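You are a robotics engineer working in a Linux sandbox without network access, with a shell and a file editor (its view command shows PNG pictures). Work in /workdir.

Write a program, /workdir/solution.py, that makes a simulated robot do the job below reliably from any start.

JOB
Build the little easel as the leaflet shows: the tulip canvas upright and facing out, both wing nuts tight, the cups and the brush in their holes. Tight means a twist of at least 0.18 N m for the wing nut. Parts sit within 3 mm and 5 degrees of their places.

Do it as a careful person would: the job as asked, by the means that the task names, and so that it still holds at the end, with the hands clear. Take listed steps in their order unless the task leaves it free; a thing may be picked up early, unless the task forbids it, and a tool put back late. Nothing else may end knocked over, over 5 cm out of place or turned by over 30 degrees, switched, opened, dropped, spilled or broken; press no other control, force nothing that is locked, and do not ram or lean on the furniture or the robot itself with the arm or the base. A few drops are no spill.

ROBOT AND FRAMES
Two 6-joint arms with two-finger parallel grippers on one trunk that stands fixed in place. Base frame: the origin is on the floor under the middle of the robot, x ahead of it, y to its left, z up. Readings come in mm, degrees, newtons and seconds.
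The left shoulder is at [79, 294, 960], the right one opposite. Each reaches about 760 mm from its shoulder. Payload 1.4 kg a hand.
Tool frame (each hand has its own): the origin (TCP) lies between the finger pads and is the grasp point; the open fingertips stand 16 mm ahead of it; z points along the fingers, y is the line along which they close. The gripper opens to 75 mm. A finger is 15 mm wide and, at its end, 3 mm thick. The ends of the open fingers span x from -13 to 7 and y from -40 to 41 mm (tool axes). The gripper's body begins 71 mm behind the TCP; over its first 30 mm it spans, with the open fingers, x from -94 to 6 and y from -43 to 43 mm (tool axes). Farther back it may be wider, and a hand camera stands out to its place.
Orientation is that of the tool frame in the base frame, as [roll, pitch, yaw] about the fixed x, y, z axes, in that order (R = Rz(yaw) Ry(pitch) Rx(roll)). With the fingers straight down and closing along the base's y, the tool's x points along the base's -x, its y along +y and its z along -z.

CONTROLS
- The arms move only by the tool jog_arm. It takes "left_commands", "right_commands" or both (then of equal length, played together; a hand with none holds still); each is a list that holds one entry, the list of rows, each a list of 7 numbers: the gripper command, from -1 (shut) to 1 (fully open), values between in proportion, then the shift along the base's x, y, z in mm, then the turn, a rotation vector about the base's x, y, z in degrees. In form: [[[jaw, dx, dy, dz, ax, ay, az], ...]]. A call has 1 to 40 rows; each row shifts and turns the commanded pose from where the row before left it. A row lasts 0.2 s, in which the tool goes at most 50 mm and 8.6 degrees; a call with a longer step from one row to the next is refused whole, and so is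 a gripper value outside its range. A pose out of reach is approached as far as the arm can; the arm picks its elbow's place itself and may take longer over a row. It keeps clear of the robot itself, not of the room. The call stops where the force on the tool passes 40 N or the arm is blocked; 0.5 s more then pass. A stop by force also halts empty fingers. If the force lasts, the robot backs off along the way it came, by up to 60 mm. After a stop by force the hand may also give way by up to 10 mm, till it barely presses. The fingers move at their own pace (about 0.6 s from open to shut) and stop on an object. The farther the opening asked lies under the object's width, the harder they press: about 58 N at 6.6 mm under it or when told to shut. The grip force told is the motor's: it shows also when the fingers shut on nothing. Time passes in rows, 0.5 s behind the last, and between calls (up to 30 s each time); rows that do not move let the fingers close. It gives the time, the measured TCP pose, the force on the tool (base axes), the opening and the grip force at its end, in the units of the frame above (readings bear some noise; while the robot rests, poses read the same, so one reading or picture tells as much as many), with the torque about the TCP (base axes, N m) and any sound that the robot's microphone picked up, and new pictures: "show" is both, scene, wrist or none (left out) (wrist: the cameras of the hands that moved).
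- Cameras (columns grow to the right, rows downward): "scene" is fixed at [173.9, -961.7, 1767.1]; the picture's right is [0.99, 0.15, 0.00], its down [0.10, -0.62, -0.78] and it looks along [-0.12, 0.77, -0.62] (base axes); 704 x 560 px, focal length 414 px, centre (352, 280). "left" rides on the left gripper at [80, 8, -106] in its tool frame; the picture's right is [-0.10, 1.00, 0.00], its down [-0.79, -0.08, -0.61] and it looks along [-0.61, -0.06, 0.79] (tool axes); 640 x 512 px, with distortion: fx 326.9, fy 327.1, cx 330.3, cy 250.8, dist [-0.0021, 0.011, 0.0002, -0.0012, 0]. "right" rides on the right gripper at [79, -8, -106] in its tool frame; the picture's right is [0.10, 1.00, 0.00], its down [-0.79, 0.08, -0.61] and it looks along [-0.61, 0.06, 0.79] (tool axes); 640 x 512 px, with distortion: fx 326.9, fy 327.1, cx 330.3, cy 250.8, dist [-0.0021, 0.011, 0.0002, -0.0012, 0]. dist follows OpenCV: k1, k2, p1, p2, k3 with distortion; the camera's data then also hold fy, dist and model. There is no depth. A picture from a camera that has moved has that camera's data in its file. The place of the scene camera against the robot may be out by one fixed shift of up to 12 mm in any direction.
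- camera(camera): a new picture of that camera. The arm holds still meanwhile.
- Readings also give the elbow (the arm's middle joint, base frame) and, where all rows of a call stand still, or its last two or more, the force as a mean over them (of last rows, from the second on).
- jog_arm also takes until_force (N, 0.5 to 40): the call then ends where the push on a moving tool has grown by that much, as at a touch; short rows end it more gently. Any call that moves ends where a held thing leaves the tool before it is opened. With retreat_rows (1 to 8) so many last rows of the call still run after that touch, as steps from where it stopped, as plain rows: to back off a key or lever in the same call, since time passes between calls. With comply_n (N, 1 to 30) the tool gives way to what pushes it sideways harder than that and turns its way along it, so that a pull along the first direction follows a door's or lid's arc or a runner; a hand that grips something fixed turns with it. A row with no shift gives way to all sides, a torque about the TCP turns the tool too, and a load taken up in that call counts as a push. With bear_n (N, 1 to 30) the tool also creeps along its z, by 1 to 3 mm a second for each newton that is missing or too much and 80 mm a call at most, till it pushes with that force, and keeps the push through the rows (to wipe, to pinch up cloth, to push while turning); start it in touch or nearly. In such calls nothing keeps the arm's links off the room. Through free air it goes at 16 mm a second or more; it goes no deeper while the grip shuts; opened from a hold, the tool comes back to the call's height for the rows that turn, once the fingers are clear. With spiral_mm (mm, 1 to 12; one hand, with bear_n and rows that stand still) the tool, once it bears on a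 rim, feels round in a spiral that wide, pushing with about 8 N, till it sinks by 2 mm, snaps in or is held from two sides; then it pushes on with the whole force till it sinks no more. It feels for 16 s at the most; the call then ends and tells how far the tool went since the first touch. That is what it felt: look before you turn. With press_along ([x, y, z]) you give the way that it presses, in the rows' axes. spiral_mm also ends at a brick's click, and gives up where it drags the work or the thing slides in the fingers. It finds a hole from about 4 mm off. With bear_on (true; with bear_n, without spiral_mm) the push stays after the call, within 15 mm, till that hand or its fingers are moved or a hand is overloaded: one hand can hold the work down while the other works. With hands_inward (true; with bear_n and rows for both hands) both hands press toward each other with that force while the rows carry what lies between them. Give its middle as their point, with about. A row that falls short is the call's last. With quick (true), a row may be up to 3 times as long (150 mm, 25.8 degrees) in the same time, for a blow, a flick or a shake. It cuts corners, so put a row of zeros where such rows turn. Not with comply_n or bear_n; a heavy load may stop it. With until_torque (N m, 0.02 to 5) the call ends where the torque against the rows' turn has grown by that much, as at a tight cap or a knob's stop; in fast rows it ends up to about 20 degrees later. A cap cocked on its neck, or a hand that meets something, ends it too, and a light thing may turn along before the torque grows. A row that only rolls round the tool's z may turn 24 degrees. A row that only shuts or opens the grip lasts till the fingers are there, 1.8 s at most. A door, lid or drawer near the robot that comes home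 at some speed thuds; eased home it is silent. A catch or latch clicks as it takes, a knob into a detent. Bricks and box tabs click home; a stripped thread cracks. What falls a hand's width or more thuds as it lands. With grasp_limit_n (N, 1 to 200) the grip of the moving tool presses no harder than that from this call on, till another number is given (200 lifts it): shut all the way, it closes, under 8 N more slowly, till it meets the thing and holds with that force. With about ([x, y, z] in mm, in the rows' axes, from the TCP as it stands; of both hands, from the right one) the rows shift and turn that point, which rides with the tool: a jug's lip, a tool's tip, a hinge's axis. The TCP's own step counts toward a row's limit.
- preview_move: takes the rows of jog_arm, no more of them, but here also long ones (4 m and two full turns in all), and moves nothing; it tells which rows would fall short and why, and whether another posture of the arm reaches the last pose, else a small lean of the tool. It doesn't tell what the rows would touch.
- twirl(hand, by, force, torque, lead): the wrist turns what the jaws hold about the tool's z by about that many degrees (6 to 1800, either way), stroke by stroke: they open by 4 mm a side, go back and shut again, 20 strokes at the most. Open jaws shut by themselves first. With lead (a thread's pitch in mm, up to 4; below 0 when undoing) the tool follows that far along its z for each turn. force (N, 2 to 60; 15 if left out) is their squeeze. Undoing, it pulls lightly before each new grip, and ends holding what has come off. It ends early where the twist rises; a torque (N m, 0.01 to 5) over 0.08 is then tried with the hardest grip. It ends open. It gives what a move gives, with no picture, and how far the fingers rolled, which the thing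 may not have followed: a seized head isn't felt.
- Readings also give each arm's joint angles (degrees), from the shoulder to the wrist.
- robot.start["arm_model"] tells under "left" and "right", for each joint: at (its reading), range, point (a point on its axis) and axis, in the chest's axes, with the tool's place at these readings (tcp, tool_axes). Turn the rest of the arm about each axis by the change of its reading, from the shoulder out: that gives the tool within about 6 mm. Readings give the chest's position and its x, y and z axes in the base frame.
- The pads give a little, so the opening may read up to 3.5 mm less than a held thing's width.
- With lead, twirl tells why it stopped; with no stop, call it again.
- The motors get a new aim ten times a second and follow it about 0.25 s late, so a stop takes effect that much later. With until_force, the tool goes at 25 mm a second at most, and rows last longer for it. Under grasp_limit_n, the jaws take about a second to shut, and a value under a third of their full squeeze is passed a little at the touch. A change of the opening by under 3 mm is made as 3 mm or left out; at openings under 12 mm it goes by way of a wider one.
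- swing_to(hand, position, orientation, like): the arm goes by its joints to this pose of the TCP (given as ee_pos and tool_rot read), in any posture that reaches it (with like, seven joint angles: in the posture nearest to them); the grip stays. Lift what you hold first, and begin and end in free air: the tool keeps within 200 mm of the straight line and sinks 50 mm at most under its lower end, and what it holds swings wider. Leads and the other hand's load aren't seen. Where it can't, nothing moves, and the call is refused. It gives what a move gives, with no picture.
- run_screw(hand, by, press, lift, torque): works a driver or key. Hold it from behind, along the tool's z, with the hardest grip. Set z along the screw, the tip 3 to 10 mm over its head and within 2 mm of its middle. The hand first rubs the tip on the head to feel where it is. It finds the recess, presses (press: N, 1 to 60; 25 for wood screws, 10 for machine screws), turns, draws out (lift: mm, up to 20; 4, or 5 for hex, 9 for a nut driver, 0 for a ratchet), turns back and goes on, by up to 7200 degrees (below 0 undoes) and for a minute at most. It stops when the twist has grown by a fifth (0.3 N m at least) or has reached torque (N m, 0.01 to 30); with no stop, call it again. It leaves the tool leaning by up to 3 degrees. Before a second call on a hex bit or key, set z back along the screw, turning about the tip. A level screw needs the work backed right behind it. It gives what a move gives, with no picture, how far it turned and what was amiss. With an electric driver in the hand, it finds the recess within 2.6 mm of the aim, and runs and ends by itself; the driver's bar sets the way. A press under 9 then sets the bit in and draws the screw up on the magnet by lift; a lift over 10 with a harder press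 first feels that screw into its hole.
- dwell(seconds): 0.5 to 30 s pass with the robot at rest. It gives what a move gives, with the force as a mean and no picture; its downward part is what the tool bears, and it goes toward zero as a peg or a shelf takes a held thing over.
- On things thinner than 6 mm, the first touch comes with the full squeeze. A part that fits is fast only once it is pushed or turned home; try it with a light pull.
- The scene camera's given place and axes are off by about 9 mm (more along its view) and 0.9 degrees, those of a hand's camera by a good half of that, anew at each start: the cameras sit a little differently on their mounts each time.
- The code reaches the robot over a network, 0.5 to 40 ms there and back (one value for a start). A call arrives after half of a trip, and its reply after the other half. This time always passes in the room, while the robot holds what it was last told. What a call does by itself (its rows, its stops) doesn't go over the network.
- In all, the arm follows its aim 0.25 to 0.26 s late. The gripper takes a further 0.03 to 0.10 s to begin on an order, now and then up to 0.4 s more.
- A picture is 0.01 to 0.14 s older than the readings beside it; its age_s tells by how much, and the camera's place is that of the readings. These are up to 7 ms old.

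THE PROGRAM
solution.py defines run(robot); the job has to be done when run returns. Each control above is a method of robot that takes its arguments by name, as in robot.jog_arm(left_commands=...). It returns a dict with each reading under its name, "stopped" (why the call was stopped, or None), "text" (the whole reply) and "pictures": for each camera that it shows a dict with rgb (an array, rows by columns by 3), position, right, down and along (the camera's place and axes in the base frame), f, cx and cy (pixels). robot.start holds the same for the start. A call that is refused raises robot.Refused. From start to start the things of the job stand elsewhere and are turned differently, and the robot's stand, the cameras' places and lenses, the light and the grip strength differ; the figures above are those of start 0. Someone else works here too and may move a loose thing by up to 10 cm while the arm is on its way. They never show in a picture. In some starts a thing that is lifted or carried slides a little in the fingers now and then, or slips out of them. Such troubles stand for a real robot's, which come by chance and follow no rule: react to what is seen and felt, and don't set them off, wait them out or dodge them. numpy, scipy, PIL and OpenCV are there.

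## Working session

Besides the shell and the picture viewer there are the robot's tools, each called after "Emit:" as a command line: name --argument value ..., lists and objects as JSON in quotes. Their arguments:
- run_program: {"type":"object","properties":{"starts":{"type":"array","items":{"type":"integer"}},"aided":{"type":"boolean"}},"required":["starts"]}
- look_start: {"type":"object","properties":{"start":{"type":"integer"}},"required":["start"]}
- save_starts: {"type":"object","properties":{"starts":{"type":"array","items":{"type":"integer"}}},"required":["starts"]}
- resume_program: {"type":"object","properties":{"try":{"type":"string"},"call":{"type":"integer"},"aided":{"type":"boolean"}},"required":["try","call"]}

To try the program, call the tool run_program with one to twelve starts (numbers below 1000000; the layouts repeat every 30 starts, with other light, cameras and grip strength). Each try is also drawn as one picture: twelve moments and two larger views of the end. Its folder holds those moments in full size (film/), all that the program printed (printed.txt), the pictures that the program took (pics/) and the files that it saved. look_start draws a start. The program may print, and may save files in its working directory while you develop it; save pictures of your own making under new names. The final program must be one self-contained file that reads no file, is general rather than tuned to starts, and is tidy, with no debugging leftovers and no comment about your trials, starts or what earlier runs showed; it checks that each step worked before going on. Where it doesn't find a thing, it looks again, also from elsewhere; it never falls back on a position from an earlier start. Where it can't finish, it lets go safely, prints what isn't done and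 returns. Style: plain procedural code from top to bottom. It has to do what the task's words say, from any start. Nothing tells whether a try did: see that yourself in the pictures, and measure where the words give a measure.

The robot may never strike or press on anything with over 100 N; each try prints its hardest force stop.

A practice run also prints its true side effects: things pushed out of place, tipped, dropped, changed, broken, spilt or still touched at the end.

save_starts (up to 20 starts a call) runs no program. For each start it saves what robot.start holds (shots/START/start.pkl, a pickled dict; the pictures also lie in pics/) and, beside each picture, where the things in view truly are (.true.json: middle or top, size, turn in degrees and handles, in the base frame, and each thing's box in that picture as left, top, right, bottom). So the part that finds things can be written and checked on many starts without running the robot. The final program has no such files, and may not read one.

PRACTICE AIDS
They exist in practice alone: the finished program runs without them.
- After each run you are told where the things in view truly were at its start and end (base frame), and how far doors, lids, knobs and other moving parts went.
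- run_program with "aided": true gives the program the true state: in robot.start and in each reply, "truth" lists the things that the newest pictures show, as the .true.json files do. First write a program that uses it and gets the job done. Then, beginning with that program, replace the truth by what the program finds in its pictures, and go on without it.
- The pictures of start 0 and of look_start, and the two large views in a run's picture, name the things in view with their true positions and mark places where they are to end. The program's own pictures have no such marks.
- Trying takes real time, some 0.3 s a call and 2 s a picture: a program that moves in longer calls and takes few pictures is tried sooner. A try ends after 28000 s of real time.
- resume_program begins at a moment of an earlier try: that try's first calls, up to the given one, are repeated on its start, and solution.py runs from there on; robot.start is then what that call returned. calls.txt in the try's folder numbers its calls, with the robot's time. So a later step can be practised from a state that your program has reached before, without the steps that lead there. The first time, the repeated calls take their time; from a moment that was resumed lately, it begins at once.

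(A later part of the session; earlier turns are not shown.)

```bash
cd /workdir && cat src/job.py
```

```text
# ---------------------------------------------------------------- sliding the base to where all steps are within reach

RIM = np.array([(x, y, -18) for x in np.linspace(-120, 120, 25) for y in np.linspace(-75, 75, 16) if abs(x) == 120 or abs(y) == 75])


def base_room(poses, thing):
    """How near the base comes to the thing in each of the poses."""
    return room(apply(poses, RIM), np.full(len(RIM), 5.0), boxes_of(thing['model'], thing['pose']))


def room_to_stay(poses, stay):
    """How near the base comes, in each of the poses, to the things that stay where they are; -1 off the table."""
    free = np.min([base_room(poses, S['things'][name]) for name in stay], 0)
    return np.where(on_table(apply(poses, RIM * [0.85, 0.8, 1]), 0).all(1), free, -1)


def site_cost(site):
    """How awkward the steps are with the base at that site."""
    total = 0
    for step in STEPS[S['done']:]:
        things, kind = scene_at(site, step), step['kind']
        cost = both_hands(place_costs, step, things)[0]
        if kind in STORED:
            poses = np.array([thing['pose'] for thing in S['things'].values() if thing['kind'] == kind])
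            cost = np.minimum((both_hands(pick_costs, kind, poses, scenery(things))[0] + cost[:, None]).min((0, 2)).max(), cost.min() + 15)
        total += cost.min()
        if np.isinf(total):
            break
        if kind == 'peg':
            beside = [scene_at(site @ shift(x, y), step) for x, y in ((6, 0), (-6, 0), (0, 6), (0, -6))]
            total += 4 * sum(np.isinf(both_hands(pinch_costs, step, scene, 4)[0].min()) for scene in beside)
    return total


def fixtures():
    return [name for name, thing in S['things'].items() if thing['kind'] in HOLDERS + STORED]


def choose_site():
    """Settles on the pose for the base that best weighs easy steps against a long slide."""
    W, stay = S['things']['base']['pose'], fixtures()
    x, y, yaw = np.array(list(itertools.product(range(385, 440, 15), range(-220, 221, 20), range(-110, -69, 10)))).T
    sites = np.concatenate([[W], shift(x, y, W[2, 3]) @ rz(yaw)])
    cost = norm(gap(W, sites)[:, :2]) / 60 + np.abs(gap(W, sites)[:, 5]) / 40 + 3 * (np.arange(len(sites)) > 0)
    cost += ((sites[:, 0, 3] - 410) / 25) ** 2 + (sites[:, 1, 3] / 150) ** 2 + (wrap(yaw_of(sites) + 90) / 20) ** 2
    cost[1:] += np.where(room_to_stay(sites[1:], stay) > 9, 0, np.inf)
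    cost += 3 * np.sum([base_room(sites, thing) < 8 for thing in without('base', *stay).values()], 0)
    cost += sum(6 * (norm(gap(site, sites)) < 12) for site in S['shunned'])
    tried = {}
    while np.isfinite(cost.min()) and np.isfinite(list(tried.values())).sum() < 8 and len(tried) < 40:
        k = cost.argmin()
        tried[k], cost[k] = cost[k] + site_cost(sites[k]), np.inf
        cost += 1.5 * (norm(gap(sites[k], sites)) < 25)
    log('sites', *['%s %.0f: %.1f' % (sites[k][:2, 3].round(), yaw_of(sites[k]), tried[k]) for k in tried])
    for k in sorted(tried, key=tried.get)[:4]:
        tried[k] += 3 * sum(np.isinf(site_cost(sites[k] @ shift(x, y))) for x, y in ((4, 4), (-4, -4), (4, -4), (-4, 4)) if k > 0)
        if tried[k] == min(tried.values()):
            break
    if np.isinf(min(tried.values(), default=np.inf)):
        raise Trouble('there is no room to build the easel')
    S['site'] = sites[min(tried, key=tried.get)]
    return True


def slides(start, site, count=600):
    """Ways to slide the base to the site, each turning it mostly at one place, and their lengths."""
    chance, way = np.random.default_rng(0), gap(start, site)
    paths, lengths = [], []
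    for k in range(count):
        turn = way[5] - 360 * np.sign(way[5]) * (abs(way[5]) > 120 and k % 2)
        via = way[:2] * chance.uniform() + chance.normal(0, 60, 2) * chance.uniform() * (k > 1)
        first, second = np.sort(chance.uniform(-0.7, 1.7, 2).clip(0, 1))
        keys = np.array([(0, 0, 0), (*via, turn * first), (*via, turn * second), (*way[:2], turn)])
        gone = np.concatenate([[0], np.cumsum(norm(np.diff(keys, axis=0) * [1, 1, 2]) + 1e-6)])
        paths.append(nudged(start, np.column_stack([np.interp(np.linspace(0, gone[-1], 31), gone, key) for key in keys.T])))
        lengths.append(gone[-1])
    return np.array(paths), np.array(lengths)


def holds(path, things):
    """The moves, each with one grip, that take the base along the path; None if a stretch is out of reach."""
    cost, T = both_hands(pick_costs, 'base', path, scenery(things))
    cost, moves, first = cost + [grip['cost'] for grip in KINDS['base']['grips']], [], 0
    while first < len(path) - 1:
        worst = np.maximum.accumulate(cost[:, first:], 1)
        gain = np.arange(worst.shape[1])[:, None] * 6.0 / len(path) - worst - 50 * (np.arange(worst.shape[1]) == 0)[:, None]
        gain[:, -1] += 2
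        side, count, grip = np.unravel_index(gain.argmax(), gain.shape)
        if count == 0:
            return None
        moves.append(dict(name='base', hand=list(SIDE)[side], grip=KINDS['base']['grips'][grip], T=T[side, first, grip], askew=0.0,
                          path=path[first:first + count + 1], cost=2 + worst[side, count, grip]))
        first += count
    return moves


def plan_slide(stay):
    """The path for the base, the parts that lie in its way, and the first move along it."""
    W = S['things']['base']['pose']
    paths, lengths = slides(W, S['site'])
    poses, loose = paths.reshape(-1, 4, 4), list(without('base', *stay))
    free = room_to_stay(poses, stay).reshape(len(paths), -1)
    free = (free - np.minimum(free[:, :1] - 7, 0) * np.linspace(1, 0, free.shape[1])).min(1)
    near = np.array([base_room(poses, S['things'][name]).reshape(len(paths), -1) for name in loose])
    hit = (near < np.minimum(near[:, :, :1] - 2, 10)).any(2).T
    cost = np.where(free > 4, lengths / 100 + 20 / np.maximum(free, 1) + 3 * hit.sum(1), np.inf)
    plans = []
    for k in np.argsort(cost)[:40]:
        if np.isinf(cost[k]) or len(plans) > 3:
            break
        blockers = [name for name, touched in zip(loose, hit[k]) if touched]
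        moves = holds(paths[k], without('base', *blockers))
        plans += [(cost[k] + sum(move['cost'] for move in moves), paths[k], blockers, moves)] if moves else []
    if not plans:
        raise Trouble('the base cannot be slid to a place within reach')
    cost, path, blockers, moves = min(plans, key=lambda plan: plan[0])
    log('slide plan', cost, path[[0, 15, -1], :2, 3].ravel(), blockers, [(move['hand'], len(move['path']), round(move['cost'], 1)) for move in moves])
    return path, blockers, moves[0]


def slide(move):
    """Grips the wall between the cup holes and slides the base along the move's path."""
    hand = move['hand']
    grasp(move)
    held = S['held']
    poses = move['path'] @ inv(held['pose'])
    poses = frame(np.linspace(1, 0, len(poses))[:, None] * gap(poses[0], tool(hand))[:3]) @ poses
    drive(hand, poses[1:], 3.5 * unit(np.diff(poses[:, :3, 3], axis=0)), PAD[:3, 3], (12, 4))
    settle(hand, poses[-1], PAD[:3, 3], 3)
    relax(hand)
    pose = tool(hand) @ held['pose']
    log('slid', gap(move['path'][-1], pose))
    S['held'], S['things']['base'] = None, easel(shift(*pose[:2, 3], move['path'][0, 2, 3]) @ rz(yaw_of(pose)))
    set_grip(hand, wide('base'))
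    retreat(hand)
    if not follow_base([look(hand)], 20):
        S['doubts'].add('base')


def carry_out(move):
    """Makes a planned move of a part from one place on the table to another."""
    log('=== MOVE', move['name'], move['hand'], move['cost'], move['askew'], move['spot'][:2, 3] if 'spot' in move else move.get('path', [None])[-1])
    if np.isinf(move['cost']):
        raise Trouble('the ' + move['name'] + ' is out of reach')
    if 'motion' in move:
        return push(move)
    pick(move)
    put_down(move['hand'], move['spot'])
    if move['askew']:
        S['doubts'].add(move['name'])


def at_site():
    way = gap(S['things']['base']['pose'], S['site'])
    return norm(way[:2]) < 9 and abs(way[5]) < 4


def place_base():
    """Clears the way for the base and slides it on towards its site. True once it is there."""
    stay = fixtures()
    while not at_site():
        path, blockers, first = plan_slide(stay)
        if not blockers:
            slide(first)
            return False
        swept = [box for pose in path[::2] for box in boxes_of(BASE, pose)]
        swept += [(T, low - 8, high + 8) for T, low, high in swept]
        for name in blockers:
            move = any_move([name], None, swept)
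            if np.isfinite(move['cost']):
                carry_out(move)
                return False
        stay += blockers
    if np.isinf(site_cost(S['things']['base']['pose'])):
        S['shunned'].append(S['site'])
        return not choose_site()
    return True


def tidy_up():
    """Moves one part that would be out of reach once the easel has grown. True if there is none."""
    for name, thing in without('base').items():
        kind = thing['kind']
        if kind not in HOLDERS + STORED:
            then = scene_at(S['site'], last_step(kind))
            now, later = (both_hands(pick_costs, kind, thing['pose'][None], scenery(dict(then, base=base)))[0] + own_costs(kind)
                          for base in (S['things']['base'], then['base']))
            behind = norm(apply(inv(S['site']) @ thing['pose'], thing['model']['points'])[:, :2] - [0, 150]).min() < 200
            if later.min() > now.min() + 2 or np.isinf(later.min()) and behind:
                move = any_move([name], None)
                if np.isfinite(move['cost']):
                    carry_out(move)
                    return False
    return True


def learn_site():
    """Looks at the base from several sides, so that the arms are best known where they will work."""
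    S['marks'].append(S['things']['base']['pose'])
    for hand in SIDE:
        park(OTHER[hand])
        study_base(hand, 3)
    S['site'] = S['things']['base']['pose']
    return True


# ---------------------------------------------------------------- the job

def build(step):
    """Makes the next move for this step."""
    S['site'] = S['things']['base']['pose']
    names = [name for name, thing in S['things'].items() if thing['kind'] == step['kind']]
    move = any_move(names, step)
    if 'goal' not in move or np.isinf(move['cost']):
        return carry_out(move)
    log('=== FIT', move['name'], move['hand'], move['cost'])
    pick(move)
    S['failed'].append(move)
    hands = bring(step, move['goal'])
    checkpoint(goal=move['goal'], hands=hands)
    S['held']['fitting'] = True
    insert(step, move['goal'], hands)
    S['failed'].pop()
    release(step, move['goal'])


def release(step, goal):
    """Lets go of the part in the easel, and notes it as still to be checked."""
    hand = S['held']['hand']
    seat = frame(step['out'] * height_of(step, goal) * (step['kind'] == 'peg')) @ goal
    relax(hand)
    held = let_go(hand)
    S['things'][held['name']] = dict(new_thing(held['kind'], S['things']['base']['pose'] @ seat), seat=seat, by=hand)
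    S['unchecked'] = held['name']
    retreat(hand)


def check(step):
    """Counts the step as done if its part is seen in its place; else the part has to be sought."""
    name = S['unchecked']
    there = step['kind'] == 'nut' or is_there(name, step)
    log_truth(name)
    if there and step['kind'] == 'peg' and not pinch_home(name, step):
        raise Trouble('the ' + name + ' would not go home')
    S['unchecked'] = None
    if not there:
        S['doubts'].add(name)
        raise Trouble('the ' + name + ' did not stay in its place')
    del S['things'][name]
    S.update(done=S['done'] + 1, failed=[])
    S['things']['base'] = easel(S['things']['base']['pose'])


def free_hands():
    """Puts down what a hand still holds and draws both hands back from the work."""
    held = S['held']
    if held and held.pop('fitting', False):
        hand, step = held['hand'], STEPS[S['done']]
        S['goal'][hand], W = tool(hand), S['things']['base']['pose']
        goal = min(step['goal'] @ KINDS[held['kind']]['same'], key=lambda goal: norm(gap(W @ goal, tool(hand) @ held['pose'])[3:]))
        glide(hand, frame(W[:3, :3] @ step['out'] * max(step['lead'] + 12 - height_of(step, goal), 0)) @ tool(hand), 4)
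        if held['kind'] == 'peg' and height_of(step, goal) < step['lead'] + 2:
            release(step, goal)
    if S['held'] and held['kind'] == 'base':
        S['things']['base'] = easel(tool(held['hand']) @ let_go(held['hand'])['pose'])
        S['doubts'].add('base')
    elif S['held']:
        park(OTHER[held['hand']])
        put_down(held['hand'], held['source'])
    for hand in SIDE:
        if tool(hand)[2, 3] < TABLE + 230:
            S['lag'][hand] = np.zeros(6)
            retreat(hand, 30)
    S['upset'] = False


def has_strayed():
    """True if the easel has been pushed far from its site, or to where a step can't be done."""
    W = S['things']['base']['pose']
    away = norm(gap(S['marks'][-1], W) * [1, 1, 0, 0, 0, 2])
    return away > 35 or away > 2 and np.isinf(site_cost(W))


PREPARATIONS = (choose_site, place_base, learn_site, tidy_up)


def work_on():
    """Does the one thing that is due next."""
    if S['upset']:
        free_hands()
    elif S['doubts']:
        hunt(min(S['doubts']))
    elif S['unchecked']:
        check(STEPS[S['done']])
    elif S['prepared'] < len(PREPARATIONS):
        S['prepared'] += PREPARATIONS[S['prepared']]()
    elif has_strayed():
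        S['prepared'] = 0
    else:
        build(STEPS[S['done']])


def finish_step():
    """Works till one more step is done, and sorts out whatever goes wrong on the way."""
    done, troubles = S['done'], []
    while S['done'] == done:
        try:
            checkpoint()
            work_on()
            troubles.append(None)
        except Trouble as trouble:
            log('TROUBLE', trouble)
            S['upset'] = True
            troubles.append(trouble)
        if len(troubles) > 70 or sum(map(bool, troubles)) > 9:
            raise next(filter(None, troubles[::-1]), Trouble('the parts keep getting in each other\'s way'))


def run(robot):
    begin(robot)
    try:
        survey()
        while S['done'] < len(STEPS):
            finish_step()
        print('The easel is built.')
    except Trouble as trouble:
        print('Stopped because', trouble, '- still to be fitted:', ', '.join(step['kind'] for step in STEPS[S['done']:]))
        with contextlib.suppress(Trouble):
            free_hands()
    for hand in SIDE:
        with contextlib.suppress(Trouble):
            park(hand)
    log_end()
```

```bash
cd /workdir && sed -n 1,330p src/work.py
```

```text
# ---------------------------------------------------------------- going places

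def load_of(hand):
    held = S['held']
    if held is None or held['hand'] != hand:
        return None
    balls = fill(held['model'])
    return np.column_stack([apply(held['pose'], balls[:, :3]), balls[:, 3]])


def travel(hand, T, width=None):
    """Takes the tool to T on a way that is free of all that is known."""
    goal = solve_arm(hand, T)[0]
    load = load_of(hand)
    path = route(hand, angles(hand), goal, width or opening(hand), obstacles(hand), load)
    if path is None:
        raise Trouble('no free way for the ' + hand + ' arm')
    S['goal'][hand], S['lag'][hand] = T, np.zeros(6)
    aims = in_rows(hand, beyond(hand, np.array(path)), (42, 7.5) if load is None else (30, 6))
    if len(aims) > 1:
        aims = np.concatenate([aims[:-1], between(aims[-2], aims[-1], 6)[[2, 4, 5]]])
    if not send(hand, aims, width):
        S['goal'][hand] = tool(hand)
        raise Trouble('the ' + hand + ' arm was stopped on its way')
    if norm(gap(tool(hand), T)[:3]) > 6 and load is None:
        log('resync', hand, gap(T, tool(hand)))
        S['aim'][hand], S['goal'][hand] = reading(hand), tool(hand)


def posture(hand, x, y, z, yaw, pitch):
    """A tool pose given for the left hand, mirrored for the right one."""
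    return shift(x, SIDE[hand] * y, z) @ rz(SIDE[hand] * yaw) @ ry(-pitch) @ frame(R=DOWN)


def park(hand):
    T = posture(hand, 250, 480, 1000, 30, 10)
    if norm(gap(tool(hand), T)[:3]) > 30:
        travel(hand, T, 75)


def effort(hand, poses, width, boxes, least=2.0):
    """How awkward it is to pass through poses (stations, candidates, 4, 4); infinite where it can't be done."""
    q, slack = solve_arm(hand, poses)
    slack = slack.min(0)
    cost = np.full(len(slack), np.inf)
    for some in np.array_split(np.nonzero(slack > 3)[0], len(slack) // 3000 + 1):
        if len(some):
            free = clearance(hand, q[:, some].reshape(-1, 6), width, boxes).reshape(len(q), -1).min(0)
            cost[some] = np.where(free > least, 8 / (slack[some] - 1) + 5 / np.maximum(free, 1), np.inf)
    return cost


# ---------------------------------------------------------------- looking closely

def firmness(pose, shifts, turns):
    """A prior in a model's own frame, from spreads along and about the axes that its pose is given in."""
    R = np.kron(np.eye(2), pose[:3, :3])
    return R.T @ np.diag(1 / np.square([*shifts, *turns])) @ R


def in_front(view, name):
    """The other things, as they might hide this one in the view."""
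    others = [(thing['model'], inv(view['pose']) @ thing['pose']) for key, thing in S['things'].items() if key != name]
    held, other = S['held'], OTHER[view['hand']]
    if held:
        others.append((held['model'], inv(view['pose']) @ tool(held['hand']) @ held['pose']))
    return others + [(PLATFORM, inv(view['pose'])), (bulky(round(opening(other)), other), inv(view['pose']) @ tool(other))]


def sight(view, name, reach=0, slack=4.0):
    """Fits a thing that rests on the table to the view, near where it was last seen."""
    thing, others = S['things'][name], in_front(view, name)
    prior = inv(view['pose']) @ thing['pose']
    start = best_shift(view, thing['model'], prior, reach, others) if reach else prior
    hold = firmness(thing['pose'], (slack, slack, 1.0), (0.3, 0.3, slack))
    result = fit(view, thing['model'], start, hold, others, (6, 4, 2.5, 1.5, 1, 0.8) if reach else (2.5, 1.5, 1, 0.8), prior)
    result['pose'] = view['pose'] @ result['C']
    log_fit(view, name, thing['model'], result, others, gap(thing['pose'], result['pose']))
    return result


def lookouts(hand, point, distance, boxes, count=500):
    """Tool poses, in free air and within reach, from which the hand's camera sees the point."""
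    chance = np.random.default_rng(len(S['sights']))
    heading = np.degrees(np.arctan2(point[1] - 300 * SIDE[hand], point[0] - 60))
    turn = rz(heading + chance.uniform(-110, 110, count)) @ ry(chance.uniform(-60, 20, count)) @ rx(chance.uniform(-30, 30, count))
    poses = frame(point) @ turn @ frame(R=DOWN) @ shift(0.37 * distance - 80, 0, 106 - 0.93 * distance)
    return poses[np.isfinite(effort(hand, poses[None], 75, boxes, 25)) & (poses[:, 2, 3] > TABLE + 80)]


def study_base(hand, count):
    """Looks at the base from postures unlike those before, which teaches the arm's errors."""
    for _ in range(count):
        poses = lookouts(hand, S['things']['base']['pose'][:3, 3], 250, obstacles(hand))
        if len(poses) == 0:
            return
        before = np.array([np.zeros(6)] + [s['q'] for s in S['sights'] if s['hand'] == hand])
        travel(hand, poses[norm(solve_arm(hand, poses)[0][:, None] - before).min(1).argmax()], 75)
        view = look(hand)
        result = fit(view, BASE, best_shift(view, BASE, inv(view['pose']) @ S['marks'][-1], 25), [15, 15, 15, 4, 4, 4],
                     in_front(view, 'base'), (6, 4, 2.5, 1.5, 1, 0.8))
        log_fit(view, 'study', BASE, result, (), gap(S['marks'][-1], view['pose'] @ result['C']))
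        if result['support'] > 0.75 and result['count'] > 100:
            note_sight(view, result, len(S['marks']) - 1)
            calibrate()
            S['things']['base']['pose'] = S['marks'][-1]
        elif result['support'] < 0.5 and result['count'] > 100:
            S['doubts'].add('base')
            raise Trouble('the base is not where it was')


# ---------------------------------------------------------------- choosing a grip

def grip_poses(kind):
    return np.array([grip['pose'] for grip in KINDS[kind]['grips']])


def wide(kind, askew=0.0):
    """The opening with which the fingers come down on a part, when turned askew to it by so many degrees."""
    a, width = np.radians(abs(askew)), KINDS[kind]['grips'][0]['width']
    return width + 16 + 150 * a if kind == 'canvas' else (width + 24 * np.sin(a)) / np.cos(a) + 16 - 8 * (a > 0)


def way_up(kind, T, askew):
    """The shift from the grip to where the tool hovers; a canvas that has been tilted in its slot comes out aslant."""
    return 30 * unit(UP - T[..., :3, 1] * T[..., 2:3, 1]) if kind == 'canvas' and askew else HOVER * UP


def both_hands(function, *arguments):
    return [np.array(part) for part in zip(*[function(hand, *arguments) for hand in SIDE])]


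def pick_costs(hand, kind, poses, boxes, askew=0.0):
    """For each pose of a part and each grip: the least cost of taking it so, and the tool's pose for that.

    A part that is gripped askew turns into line as the fingers shut: the canvas tilts in its slot, all else turns on the table.
    """
    G, same = grip_poses(kind), KINDS[kind]['same']
    T = poses[:, None, None] @ same[:, None] @ G
    pivots = frame(apply(T, PAD[:3, 3])) if kind != 'canvas' else poses[:, None, None] @ shift(z=6.5) @ ry(90)
    T = pivots @ rz(askew) @ inv(pivots) @ T
    cost = np.full(T.shape[:3], np.inf)
    some = (T[..., 2, 2] < -0.3) & (np.abs(T[..., 2, 1]) < 0.22) & (wide(kind, askew) <= 75)
    lifts = frame(np.array([0, 0.45, 1])[:, None, None] * way_up(kind, T[some], askew))
    cost[some] = effort(hand, lifts @ T[some], wide(kind, askew), boxes)
    if kind == 'washer':
        cost[some] += effort(hand, T[some][None], 20, boxes, 1.5) / 2 + 10 * (apply(T[some], (0, 0, 16))[:, 2] < TABLE + 1.5)
    for failed in S['failed']:
        cost += 3 * (failed['hand'] == hand) * np.exp(-norm((T - failed['T']) * [3, 3, 3, 0.02]).sum(-1))
    best = cost.argmin(1)
    index = np.arange(len(poses))[:, None], best, np.arange(len(G))
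    return cost[index], T[index]


def place_costs(hand, step, things):
    """For each grip: the least cost of putting the part in its place with it, and the part's goal in the base for that."""
    kind = step['kind']
    G, width = grip_poses(kind), KINDS[kind]['grips'][0]['width']
    goals = step['goal'] @ (spins(rz, 15) if kind == 'nut' else KINDS[kind]['same'])
    stations = [frame(step['out'] * height) for height in np.linspace(4 * (kind == 'washer'), step['lead'], 4)]
    stations += [frame(step['hover'])]
    if kind == 'nut':
        stations += [step['goal'] @ shift(z=z) @ rz(turn) @ inv(step['goal']) for z in (1, 10) for turn in (6, -45, -96)]
    T = (things['base']['pose'] @ np.array(stations))[:, None, None] @ goals[:, None] @ G
    cost = effort(hand, T.reshape(len(stations), -1, 4, 4), min(width + 8, 75), scenery(things), 1.2).reshape(T.shape[1:3])
    after = both_hands(pinch_costs, step, things, 4)[0].min() / 2 if kind == 'peg' else 0
    return cost.min(0) + own_costs(kind) + after, goals[cost.argmin(0)]


@functools.lru_cache(20)
def own_costs(kind):
    """The grips' own costs; infinite for those in which the hand would meet the part itself."""
    balls = np.vstack([hand_balls(round(wide(kind))), [87, 0, -115, 24]])
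    free = room(apply(grip_poses(kind), balls[:, :3]), balls[:, 3], boxes_of(KINDS[kind]['model'], np.eye(4)))
    return np.array([grip['cost'] for grip in KINDS[kind]['grips']]) + np.where(free > 2, 0, np.inf)


@functools.lru_cache(20)
def built(count):
    """The easel after so many steps."""
    return joined((BASE, np.eye(4)), *[(KINDS[step['kind']]['model'], step['goal']) for step in STEPS[:count]])


def easel(pose):
    """The base with all that has been fitted to it; it is recognised by its own edges alone."""
    return {'kind': 'base', 'model': dict(BASE, solids=built(S['done'])['solids']), 'pose': pose}


def scene_at(site, step):
    """The easel at the site as it will be before the step, with all that will still be in its holder then."""
    count = [other is step for other in STEPS].index(True)
    gone = [other['kind'] for other in STEPS[:count + 1]]
    things = {name: thing for name, thing in S['things'].items() if thing['kind'] in HOLDERS + STORED and thing['kind'] not in gone}
    return dict(things, base={'model': built(count), 'pose': site})


def last_step(kind):
    return [step for step in STEPS if step['kind'] == kind][-1]


def free_spots(kind, boxes, count=160):
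    """Poses in which such a part could rest on the table with room about it."""
    model = KINDS[kind]['model']
    balls, chance = fill(model, 30), np.random.default_rng(S['done'] + len(S['failed']))
    x, y, yaw = chance.uniform([240, -560, 0], [520, 560, 360], (4000, 3)).T
    poses = shift(x, y, TABLE) @ rz(yaw) @ centred(model, KINDS[kind]['rest'])
    centres = apply(poses, balls[:, :3])
    free = room(centres, balls[:, 3], boxes, 35) * on_table(centres, 35).all(1)
    order = np.argsort(-free, kind='stable')[:count]
    return poses[order[free[order] > 5]]


def next_move(name, step, things, keep_off=()):
    """The cheapest next move of the part among these things: into the easel, or to a spot from which it gets there.

    Without a step the part is only put by for later, clear of the boxes keep_off.
    """
    kind, pose, boxes = S['things'][name]['kind'], S['things'][name]['pose'][None], scenery(things)

    def move(cost, T, askew=0.0, **target):
        side, grip = np.unravel_index(cost.argmin(), cost.shape)
        return dict(name=name, cost=cost.min(), hand=list(SIDE)[side], grip=KINDS[kind]['grips'][grip], T=T[side, 0, grip], askew=askew,
                    **{key: value[side, grip] for key, value in target.items()})

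    take, T = both_hands(pick_costs, kind, pose, boxes)
    finish, goals = both_hands(place_costs, step or last_step(kind), things if step else scene_at(S['site'], last_step(kind)))
    moves = [move(take[:, 0] + finish + (0 if step else np.inf), T, goal=goals)]
    if moves[0]['cost'] < 5 or np.isinf(finish).all():
        return moves[0]
    later = boxes + boxes_of(built(len(STEPS)), S['site'])
    pegs_due = any(other['kind'] == 'peg' for other in STEPS[S['done']:])
    spots = free_spots(kind, later + list(keep_off) + [(inv(S['site']), *box) for box in ELBOW_ROOM[:1 + pegs_due]])
    if len(spots) == 0:
        return moves[0]
    at_spot, tools = both_hands(pick_costs, kind, spots, later)
    for _ in range(3):
        onward = at_spot + own_costs(kind) + (at_spot + finish[:, None]).min((0, 2))[:, None] + (8 if kind in STORED else 3)
        finish = np.minimum(finish, onward.min(1))
    spot = np.take_along_axis(tools, onward.argmin(1)[:, None, :, None, None], 1)[:, 0] @ inv(grip_poses(kind))
    moves.append(move(take[:, 0] + onward.min(1), T, spot=spot))
    for askew in np.outer(KINDS[kind].get('askew', (8, 16, 25, 35)), (1, -1)).ravel():
        if min(m['cost'] for m in moves) > 9 + abs(askew) / 8 + 5 * (kind in STORED):
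            take, T = both_hands(pick_costs, kind, pose, boxes, askew)
            extra = abs(askew) / 2 if kind == 'canvas' else 2 + abs(askew) / 8
            moves.append(move(take[:, 0] + onward.min(1) + extra, T, askew, spot=spot))
    return min(moves, key=lambda m: m['cost'])


def neighbours(points, *but):
    """The parts that can be put aside, each after its distance from the points, the nearest first."""
    return sorted((norm(apply(thing['pose'], thing['model']['points'])[:, None] - points).min(), name)
                  for name, thing in without(*but).items() if thing['kind'] not in ('base', 'washer', 'brush') + HOLDERS)


def plan_move(name, step, keep_off=(), waiting=()):
    """The part's next move or, if other parts are in its way, the next move of one of these."""
    move, things = next_move(name, step, without(name), keep_off), S['things']
    if move['cost'] < 20 or len(waiting) > 1:
        return move
    near = [things[name]['pose'][:3, 3]] + [apply(S['site'], spot) for spot in ((0, -110, 0), (-170, 30, 0), (170, 30, 0)) if step]
    blockers = [other for distance, other in neighbours(near, name, *waiting)[:6]]
    easier = next_move(name, step, without(name, *blockers), keep_off)
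    if not easier['cost'] + 12 < move['cost']:
        return move
    for other in blockers[::-1]:
        fewer = [blocker for blocker in blockers if blocker != other]
        trial = next_move(name, step, without(name, *fewer), keep_off) if fewer else move
        if trial['cost'] < easier['cost'] + 8:
            blockers, easier = fewer, trial
    keep_off = list(keep_off) + arm_boxes(easier['hand'], solve_arm(easier['hand'], easier['T'])[0])
    firsts = [plan_move(other, None, keep_off, (*waiting, name)) for other in blockers]
    moves = [dict(first, cost=first['cost'] + easier['cost'] + 8 * (len(blockers) - 1)) for first in firsts]
    return min([move] + moves, key=lambda option: option['cost'])


def fingers_behind(hand, point, ahead, top, count):
    """Poses in which the shut fingers, just over the table, would first touch a part up to that high at the point, and how high."""
    balls, heading = hand_balls(0), np.degrees(np.arctan2(point[1] - 300 * SIDE[hand], point[0] - 60))
    yaw, pitch, roll, top = np.random.default_rng(len(S['failed'])).uniform([-140, -64, -62, 5], [140, 40, 62, top + 5], (count, 4)).T
    turns = rz(heading + yaw) @ ry(pitch) @ rx(roll) @ frame(R=DOWN)
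    at = apply(turns, balls[:, :3])
    height = at[..., 2] - (at[..., 2] - balls[:, 3]).min(1, keepdims=True) + 1.5
    first = np.arange(count), np.where(height < top[:, None], at @ ahead + balls[:, 3], -np.inf).argmax(1)
    return frame(point * [1, 1, 0] + (TABLE + height[first])[:, None] * UP - at[first] - balls[first[1], 3:] * ahead) @ turns, height[first]


def pushes(kind, pose, boxes, tries):
    """The pushes that a part can be given, square to a side: at the middle they shift it, near one end they turn it about the other."""
    model, found = KINDS[kind]['model'], []
    middle, own = apply(pose, KINDS[kind]['middle']) * [1, 1, 0] + (TABLE + 4) * UP, boxes_of(model, pose)
    balls, size = fill(model, 12), np.ptp(bounds(model))
    centres, gone = apply(pose, balls[:, :3]), np.arange(0, min(1.3 * size + 10, 110), 18)
    for turn, end in itertools.product(range(0, 360, 90 if size > 60 else 30), (0, -1, 1)):
        ahead, across = rz(yaw_of(pose @ inv(KINDS[kind]['rest'])) + turn)[:3, :2].T
        length = np.ptp(centres @ across)
        if end and length < 60:
            continue
        ray = middle + 0.3 * end * length * across - np.arange(150.0)[:, None] * ahead
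        start = ray[np.nonzero(room(ray[:, None], np.zeros(1), own) < 6)[0].max()]
        pivot = middle - (0.45 * end * length or 1e5) * across
        motions = frame(pivot) @ rz(-np.degrees(gone / ((start - pivot) @ across))) @ frame(-pivot)
        free = room(apply(motions, centres), balls[:, 3], boxes)
        count = np.cumprod((free > np.minimum(free[0] - 1 + gone / 6, 5)) & on_table(apply(motions, centres), -20).all(1)).sum()
        path = apply(motions, start) - start + 6 * ahead
        for hand in list(SIDE) * int(count > 1):
            T, height = fingers_behind(hand, start, ahead, centres[:, 2].max() + 5 - TABLE, tries)
            up = 12 * UP - 20 * T[:, :3, 2]
            cost = effort(hand, frame([up, 0 * up]) @ T, 0, boxes, 4) + height / 8
            cost[cost < np.inf] += effort(hand, (frame([up, up / 2, 0 * up]) @ T)[:, cost < np.inf], 0, own, 2.5) / 4
            some, worst = np.argsort(cost)[:40], 0
            for k in range(1, count):
                worst = np.maximum(worst, effort(hand, (frame(path[k]) @ T[some])[None], 0, boxes, 4))
                best = (cost[some] + worst).argmin()
                found.append(dict(cost=cost[some[best]] + worst[best] + 3 + gone[k] / 60, hand=hand, T=T[some[best]], askew=0.0,
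                                  up=up[some[best]], path=path[:k + 1], motion=motions[k], pose=motions[k] @ pose))
    return [push for push in found if np.isfinite(push['cost'])]


def plan_push(name):
    """The first of up to three pushes that bring a part to where it can be gripped, or None."""
    kind, boxes = S['things'][name]['kind'], scenery(without(name))
    plans = [dict(name=name, pose=S['things'][name]['pose'], cost=0)]
    for depth in range(3):
        plans = [{**push, **plan, 'pose': push['pose'], 'cost': plan['cost'] + push['cost']}
                 for plan in plans for push in pushes(kind, plan['pose'], boxes, max(24000 // len(plans) ** 2, 700))]
        if not plans:
            break
        poses = np.array([plan['pose'] for plan in plans])
```

```bash
cd /workdir && sed -n 330,680p src/work.py
```

```text
        poses = np.array([plan['pose'] for plan in plans])
        cost = np.min([(both_hands(pick_costs, kind, poses, boxes, askew)[0] + own_costs(kind)).min((0, 2)) + abs(askew) / 5
                       for askew in (0, -16, 16)], 0) * 2 + [plan['cost'] for plan in plans]
        if np.isfinite(cost.min()):
            return plans[cost.argmin()]
        plans = [plans[k] for k in np.random.default_rng(0).permutation(len(plans))[:20]]
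    return None


def any_move(names, step, keep_off=()):
    """The cheapest next move of one of these parts; failing that a push, or the move of a part that leaves no room for a push."""
    move = min((plan_move(name, step, keep_off) for name in names), key=lambda move: move['cost'])
    thing = S['things'][move['name']]
    if move['cost'] < 40 or thing['kind'] in STORED + ('cup',):
        return move
    push, points = plan_push(move['name']), apply(thing['pose'], thing['model']['points'])
    if push or np.isfinite(move['cost']):
        return push or move
    keep_off = list(keep_off) + [(np.eye(4), points.min(0) - 130, points.max(0) + 130)]
    moves = [next_move(other, None, without(other), keep_off) for distance, other in neighbours(points, move['name']) if distance < 130]
    return next((other for other in moves if np.isfinite(other['cost'])), move)


HOLDERS = ('rack', 'stand', 'leaflet')
STORED = ('canvas', 'washer', 'brush')
# What the hands need free round the easel: before it, and at its sides till the pegs are in.
ELBOW_ROOM = np.array([[(-130, -230, 12), (130, 0, 200)], [(-215, -70, -8), (215, 130, 200)]])
HOVER = 45.0


# ---------------------------------------------------------------- taking and putting

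def retreat(hand, distance=HOVER):
    """Draws the open hand straight back to where it has most room."""
    T, boxes = tool(hand), obstacles(hand)
    ways = unit([UP, UP - T[:3, 2], -T[:3, 2], -T[:3, 2] * [1, 1, 0.2]])
    q, slack = solve_arm(hand, frame(ways * np.linspace(0.15, 1, 6)[:, None, None] * distance) @ T)
    free = clearance(hand, q.reshape(-1, 6), opening(hand), boxes).reshape(6, -1)
    score = np.minimum(free.min(0), 3) * 10 + free[-1] + 10 * np.minimum(slack.min(0), 0)
    S['goal'][hand] = T
    glide(hand, frame(ways[score.argmax()] * distance) @ T, 8)


def close_look(move, up, width):
    """Hovers over the part, and gives the move's tool pose anew for where the part is seen to be."""
    hand, name, thing = move['hand'], move['name'], S['things'][move['name']]
    park(OTHER[hand])
    roomy = clearance(hand, solve_arm(hand, frame([0.7 * up, up]) @ move['T'])[0], 75, obstacles(hand)).min() > 8
    S['failed'].append(move)
    travel(hand, frame(up) @ move['T'], 75 if roomy else width)
    S['failed'].pop()
    result = sight(look(hand), name, 21)
    if result['support'] < (0.7 if np.ptp(bounds(thing['model'])) > 60 else 0.55) - 0.15 * ('hunted' in thing):
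        S['doubts'].add(name)
        raise Trouble('the ' + name + ' is not where it was')
    before, slid = thing['pose'], gap(thing['pose'], result['pose'])
    thing['pose'] = nudged(before, slid[[0, 1, 5]])
    return shift(z=slid[2]) @ thing['pose'] @ inv(before) @ move['T']


def push(move):
    """Sets the shut fingers down behind the part and pushes it over the table."""
    hand, name, path, up = (move[key] for key in ('hand', 'name', 'path', 'up'))
    T, thing, ahead = close_look(move, up, 0), S['things'][name], unit(path[-1] - path[-2])
    glide(hand, frame(up) @ T, width=0)
    settle(hand, T, (0, 0, 16), 1.2, tries=3, step=6)
    drive(hand, frame(path) @ T, ahead * KINDS[thing['kind']]['weight'] / 2, pace=(5, 3))
    log('pushed along', path[-1], gap(T, tool(hand)))
    S['doubts'].add(name)
    S['failed'].append(move)
    glide(hand, frame(-7 * ahead) @ S['goal'][hand], 4)
    thing['pose'] = move['motion'] @ thing['pose']
    retreat(hand, 30)


def grasp(move):
    """Takes hold of a part as planned, after a close look at it. Gives the way up from there."""
    hand, name, grip, askew = (move[key] for key in ('hand', 'name', 'grip', 'askew'))
    thing = S['things'][name]
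    kind, up = KINDS[thing['kind']], way_up(thing['kind'], move['T'], askew)
    T = close_look(move, up, wide(thing['kind'], askew))
    S['failed'].append(move)
    glide(hand, frame(up * 0.6) @ T, width=wide(thing['kind'], askew))
    settle(hand, frame(6 * unit(up)) @ T, PAD[:3, 3], 1.2, tries=3)
    settle(hand, T, PAD[:3, 3], 0.8, tries=2)
    if 'dip' in grip:
        glide(hand, shift(z=-grip['dip']) @ T, 1.5)
    set_grip(hand, 0, 2, grasp_limit_n=kind.get('force', 200))
    log('gripped', name, opening(hand), S['now'][hand + '_gripper_force'], off_by(hand, T, PAD[:3, 3]))
    if not grip['width'] - 4.5 < opening(hand) < (wide(thing['kind'], askew) - 4 if askew else grip['width'] + 2):
        set_grip(hand, wide(thing['kind'], askew))
        S['doubts'].add(name)
        raise Trouble('the fingers missed the ' + name)
    S['failed'].pop()
    pose = inv(grip['pose'])
    slid = gap(pose @ frame(kind['middle']), inv(tool(hand)) @ T @ pose @ frame(kind['middle'])) * [1, 0, 1, 0, 1, 0]
    pose = frame(apply(pose, kind['middle']) + slid[:3], rot(slid[3:]) @ pose[:3, :3]) @ inv(frame(kind['middle']))
    S['held'] = dict(S['things'].pop(name), name=name, hand=hand, pose=pose, taken=pose, weight=kind['weight'],
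                     width=min(opening(hand), grip['width']), source=thing['pose'])
    return up


def pick(move):
    hand, up = move['hand'], grasp(move)
    if move['askew']:
        relax(hand)
    load, lifts = load_of(hand), frame(np.array([[0.3], [0.5], [0.75], [1]]) * up) @ S['goal'][hand]
    free = room(apply(lifts, load[:, :3]), load[:, 3], scenery({})) > 4
    glide(hand, lifts[max(np.cumprod(free).sum() - 1, 0)], 8)
    log('lifted', gap(S['goal'][hand], tool(hand)))


def let_go(hand):
    held, S['held'] = S['held'], None
    drive(hand, [S['goal'][hand]] * 3, width=min(opening(hand) + 10, 75))
    return held


def put_down(hand, pose):
    """Sets the held part down on the table at pose."""
    T = pose @ inv(S['held']['pose'])
    travel(hand, shift(z=HOVER) @ T)
    settle(hand, shift(z=6) @ T, PAD[:3, 3], 1.5, tries=2)
    glide(hand, shift(z=-1) @ T, 3)
    held = let_go(hand)
    S['things'][held['name']] = new_thing(held['kind'], pose)
    retreat(hand)


def easel_parts(step):
    """The model, in the base's frame, of what the step's part fits into, and how well its place is known.

    The uprights have play, so only the edges near the mouth count for what goes onto them.
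    """
    model, mouths = built(S['done']), apply(frame(step['out'] * step['lead']) @ step['goal'], np.array(step['tips'], float))
    height = mouths[0, 2]
    if height > 0:
        near = (norm(model['points'][:, None] - mouths).min(1) < 55) & (model['points'][:, 2] > 0.1)
        rods = [rod for rod in model['rods'] if norm(rod[0] - mouths).min() < 55]
        model = dict(model, rods=rods, **{key: model[key][near] for key in ('points', 'tangents', 'ids')})
    play = 1.5 + height / 100
    return model, known_about(frame(mouths.mean(0)), (play, play, 1.0), (0.3, 0.3, 0.3 + play / 5))


def around(view):
    """What may hide the held part and what may hide its mate, placed in the view."""
    held, back = S['held'], inv(view['pose'])
    hand, W = back @ tool(held['hand']), back @ S['things']['base']['pose']
    others = [(thing['model'], back @ thing['pose']) for name, thing in S['things'].items()
              if name != 'base' and norm(thing['pose'][:2, 3] - S['things']['base']['pose'][:2, 3]) < 330]
    if view['hand'] != held['hand']:
        others.append((bulky(round(opening(held['hand'])), held['hand']), hand))
    return others + [(S['things']['base']['model'], W)], others + [(held['model'], hand @ held['pose'])]


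def slop(C, point):
    """The spread, in a model's frame, that a fit has beyond its own reckoning: most along the line of sight."""
    line = (inv(C)[:3, 3] - point) * 0.008
    spread = np.diag(np.square([0.1] * 3 + [0.15] * 3))
    spread[:3, :3] += np.outer(line, line)
    return spread


def edge_info(view, model, C, others):
    points, tangents, _ = contour(view, model, C, others)
    if len(points) < 8:
        return np.zeros((6, 6))
    J = slope(view, C, points, image_edges(view, C, points, tangents)[1])
    return J.T @ J / 4


def watch(step, goal, poses):
    """Takes the free hand to where its camera best sees the held part meet its place."""
    held, W = S['held'], S['things']['base']['pose']
    hand, mate, easel_known = OTHER[held['hand']], *easel_parts(step)
    tips = np.array(step['tips'], float)
    point = apply(W @ frame(step['out'] * step['lead']) @ goal, tips.mean(0))
    boxes = obstacles(hand)
    for T in poses:
        boxes += arm_boxes(held['hand'], solve_arm(held['hand'], T)[0], 75, load_of(held['hand']), 20)
    options = np.concatenate([lookouts(hand, point, distance, boxes)[:25] for distance in (200, 250, 310)])
    part = tool(held['hand']) @ held['pose']
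    own = unit((inv(part) @ camera_pose(held['hand'], angles(held['hand'])))[:3, 3] - tips.mean(0))
    known = np.diag(1 / np.square([2.0] * 6))
    known[:3, :3] += (np.eye(3) - np.outer(own, own)) / 0.6 ** 2
    across = np.eye(3) - np.outer(step['out'], step['out']) * 0.8
    doubts = []
    for T in options:
        view = dict(S['blank'][hand], pose=T @ S['mount'][hand])
        for_part, for_mate = around(view)
        C, E, X = inv(view['pose']) @ part, inv(view['pose']) @ W, adjoint(inv(part) @ W)
        spread = X @ np.linalg.inv(edge_info(view, mate, E, for_mate) + easel_known) @ X.T + slop(C, tips.mean(0))
        info = edge_info(view, held['model'], C, for_part)
        spread = np.linalg.inv(known + np.linalg.solve(np.eye(6) + info @ spread, info))
        at_tips = [across @ goal[:3, :3] @ adjoint(frame(-tip))[:3] for tip in tips]
        doubts.append(np.sqrt(max(np.trace(A @ spread @ A.T) for A in at_tips)))
    for k in np.argsort(doubts)[:4]:
        try:
            travel(hand, options[k], 75)
            log('watch', len(options), np.sort(doubts)[[0, len(doubts) // 2]], options[k][:3, 3])
            return [hand]
        except Trouble:
            continue
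    return []


def see_base(view, reach=5):
    """Fits the base to the view, near where it was last seen."""
    base = S['things']['base']
    prior, others = inv(view['pose']) @ base['pose'], in_front(view, 'base')
    start = best_shift(view, base['model'], prior, reach, others)
    result = fit(view, base['model'], start, [6, 6, 1.5, 0.3, 0.3, 2], others, (4, 2.5, 1.5, 1, 0.8), prior)
    result['pose'] = view['pose'] @ result['C']
    log_fit(view, 'base', base['model'], result, others, gap(base['pose'], result['pose']))
    return result


def follow_base(views, reach=5):
    """Notes where the base has been pushed to, if it has. True if it was seen."""
    base = S['things']['base']
    good = [r for r in (see_base(view, reach) for view in views) if r['support'] > 0.65 and r['count'] > 70]
    if good:
        moved = np.average([gap(base['pose'], r['pose'])[[0, 1, 5]] for r in good], 0, [r['count'] ** 2 for r in good])
        if norm(moved[:2]) > 2.5 or abs(moved[2]) > 0.6:
            log('easel moved', moved)
            base['pose'] = nudged(base['pose'], moved)
    return len(good) > 0


def see_mate(view, step, others):
    """Fits the part of the easel that the step's part goes into."""
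    mate, known = easel_parts(step)
    prior = inv(view['pose']) @ S['things']['base']['pose']
    starts = (prior, best_shift(view, mate, prior, 9, others))
    result = max((fit(view, mate, start, known, others, (3, 2, 1.5, 1, 0.8), prior) for start in starts), key=lambda r: r['support'])
    log_fit(view, 'mate', mate, result, others, untwist(inv(prior) @ result['C']))
    return result


def known_about(T, shifts, turns):
    """A prior in a model's frame, from spreads along and about the axes of a frame T in it."""
    back = adjoint(inv(T))
    return back.T @ np.diag(1 / np.square([*shifts, *turns])) @ back


def evidence(result, prior, hold, spread):
    """What a fit's edges alone tell about the change from its prior, given a further spread: a weight and a pull."""
    damp = np.linalg.inv(np.eye(6) + result['info'] @ spread) * (result['support'] > 0.45)
    return damp @ result['info'], damp @ (result['info'] + hold) @ untwist(inv(prior) @ result['C'])


def see_held(view, others):
    """Fits the held part in its own hand's view, and follows it if it has slid between the pads."""
    held = S['held']
    to_camera = inv(view['pose']) @ tool(held['hand'])
    prior, pads = to_camera @ held['taken'], inv(held['taken']) @ PAD
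    hold = known_about(pads, (1, 0.25, 1), (0.4, 0.7, 0.4))
    result = fit(view, held['model'], prior, hold, others, (2.5, 1.5, 1, 0.8))
    if result['support'] < (0.5 if result['count'] < 80 else 0.75):
        loose = known_about(pads, (4, 0.4, 4), (0.7, 6, 0.7))
        starts = [prior @ pads @ shift(x, 0, z) @ ry(turn) @ inv(pads) for x, z, turn in SLIDES]
        best = max((fit(view, held['model'], start, loose, others, prior=prior) for start in starts), key=lambda r: r['support'])
        if best['support'] > max(result['support'] + 0.15, 0.65):
            log('slid in the hand', result['support'], best['support'], untwist(inv(prior @ pads) @ best['C'] @ pads))
            prior, hold, held['taken'] = best['C'], hold / 4, inv(to_camera) @ best['C']
            result = fit(view, held['model'], prior, hold, others, (1.5, 1, 0.8))
    log_fit(view, 'held ' + held['name'], held['model'], result, others, untwist(inv(prior @ pads) @ result['C'] @ pads))
    return result['support'], hold, *evidence(result, prior, hold, slop(prior, pads[:3, 3]))


SLIDES = [(0, 0, 0), (0, 0, 4), (4, 0, 0), (-4, 0, 0), (0, 0, 6), (0, 0, -6), (0, 0, 13), (0, 0, -13)]


def line_up(step, hands):
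    """Measures how the held part stands to its place in the easel, with the cameras of these hands, its own first.

    Two small errors are weighed, both in the part's frame: of the hand against the easel, and of the part in the hand.
    True if the part was seen in the hand.
    """
    held, views = S['held'], [look(hand) for hand in hands]
    seen = follow_base(views)
    W, tip = S['things']['base']['pose'], np.mean(step['tips'], 0)
    known = easel_parts(step)[1]
    support, hold, weight, own_pull = see_held(views[0], around(views[0])[0])
    X = inv(W) @ tool(held['hand']) @ held['taken']
    total, pull, both = np.zeros((12, 12)), np.concatenate([np.zeros(6), own_pull]), np.hstack([np.eye(6)] * 2)
    total[:6, :6], total[6:, 6:] = known_about(inv(held['taken']), (2.5, 2.5, 2.5), (0.5, 0.5, 0.5)), hold + weight
    for view in views:
        for_part, for_mate = around(view)
        prior = inv(view['pose']) @ W
        mate = see_mate(view, step, for_mate)
        seen |= mate['support'] > 0.4
        if view is views[0]:
            weight, more = evidence(mate, prior, known, slop(prior, apply(X, tip)))
            total[:6, :6] += adjoint(X).T @ weight @ adjoint(X)
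            pull[:6] -= adjoint(X).T @ more
        elif mate['support'] > 0.45:
            so_far, A = both @ np.linalg.solve(total, pull), adjoint(inv(X))
            spread = A @ np.linalg.inv(mate['info'] + known) @ A.T + slop(mate['C'] @ X, tip)
            hold = np.linalg.inv(both @ np.linalg.solve(total, both.T) + spread) / 2
            prior = mate['C'] @ X @ twist(so_far)
            starts = (prior, mate['C'] @ inv(W) @ tool(held['hand']) @ held['pose'])
            part = max((fit(view, held['model'], start, hold, for_part, (3, 2, 1.5, 1, 0.8), prior) for start in starts),
                       key=lambda r: r['support'])
            log_fit(view, held['name'], held['model'], part, for_part, untwist(inv(prior) @ part['C']))
            weight, more = evidence(part, prior, hold, spread)
            total += both.T @ weight @ both
            pull += both.T @ (more + weight @ so_far)
    if not seen:
        S['doubts'].add('base')
        raise Trouble('the easel is not where it was')
    change = np.linalg.solve(total, pull)
    log('line_up', change, np.sqrt(np.diag(both @ np.linalg.solve(total, both.T))))
    held['pose'] = held['taken'] @ twist(both @ change)
    return support > 0.5


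def ramp(keys):
    """Rows between key rows; the first number of a key tells how many rows lead to it."""
    keys = np.array(keys, float)
    return np.concatenate([keys[:1, 1:]] + [np.linspace(a[1:], b[1:], int(b[0]) + 1)[1:] for a, b in zip(keys, keys[1:])])


def leaning(step, goal, signs):
    """The tool's poses, forces and bearing points that work a part in: it lands leaning, so that one edge dips into the
    hole, slides till that edge meets the hole's wall, and is then set straight."""
    held, W = S['held'], S['things']['base']['pose']
    out = W[:3, :3] @ step['out']
    u, v = signs[0] * W[:3, 0], signs[1] * np.cross(out, W[:3, 0])
    mouth = frame(out * step['lead']) @ W @ goal @ inv(held['pose'])
    tips = apply(held['pose'], np.array(step['tips'], float))
    first = tips[(apply(mouth, tips) @ u).argmax()]
    lean, swing = (5.0, 0.0) if len(tips) == 1 else (3.0, 1.3)
    # rows, lean to u and to v, swing of the far tip, slide along u and v, height, force along u and v, press, way to the middle
    k = ramp([(0, lean, 5, -swing, -2.2, -2.2, 5, 0, 0, 0, 0), (4, lean, 5, -swing, -2.2, -2.2, -1.5, 0, 0, 0, 0),
              (2, lean, 5, -swing, -2.2, -2.2, -1.5, 0, 0, 1, 0), (6, lean, 5, -swing, 1.2, 1.2, -1.5, 0.7, 0.7, 1, 0),
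              (2, lean, 5, -swing, 1.2, 1.2, -3, 0.7, 0.7, 1.2, 0), (5, 0, 5, -swing, 0, 1.2, -4, 0, 0.7, 1.2, 1),
              (5, 0, 5, swing, 0, 1.2, -4, 0, 0.7, 1.2, 1), (5, 0, 0, 0, 0, 0, -5, 0, 0, 1.5, 1),
              (2, 0.7, 0, 0, 0, 0, -5, 0, 0, 1.8, 1), (2, -0.7, -1, 0, 0, 0, -5, 0, 0, 1.8, 1), (2, 0, 0, 0, 0, 0, -5, 0, 0, 1.8, 1)])
    k[:, 5] = np.maximum(k[:, 5], -0.9 / stiffness(held['hand'], mouth, first, out))
    u2, v2, pivot = step['sense'] * u, step['sense'] * v, apply(mouth, first)
    turns = rot(k[:, :3] @ [np.cross(out, u), np.cross(out, v), np.cross(v2, u)])
    poses = frame(pivot + k[:, 3:6] @ [u2, v2, out], turns) @ frame(-pivot) @ mouth
    return poses, k[:, 6:9] @ [u2, v2, -out], first + k[:, 9:] * (tips.mean(0) - first)


def height_of(step, goal):
    """How far the held part's tips still are from home, the farthest of them."""
    held, W = S['held'], S['things']['base']['pose']
    tips = np.array(step['tips'], float)
    return ((apply(inv(W) @ tool(held['hand']) @ held['pose'], tips) - apply(goal, tips)) @ step['out']).max()
```

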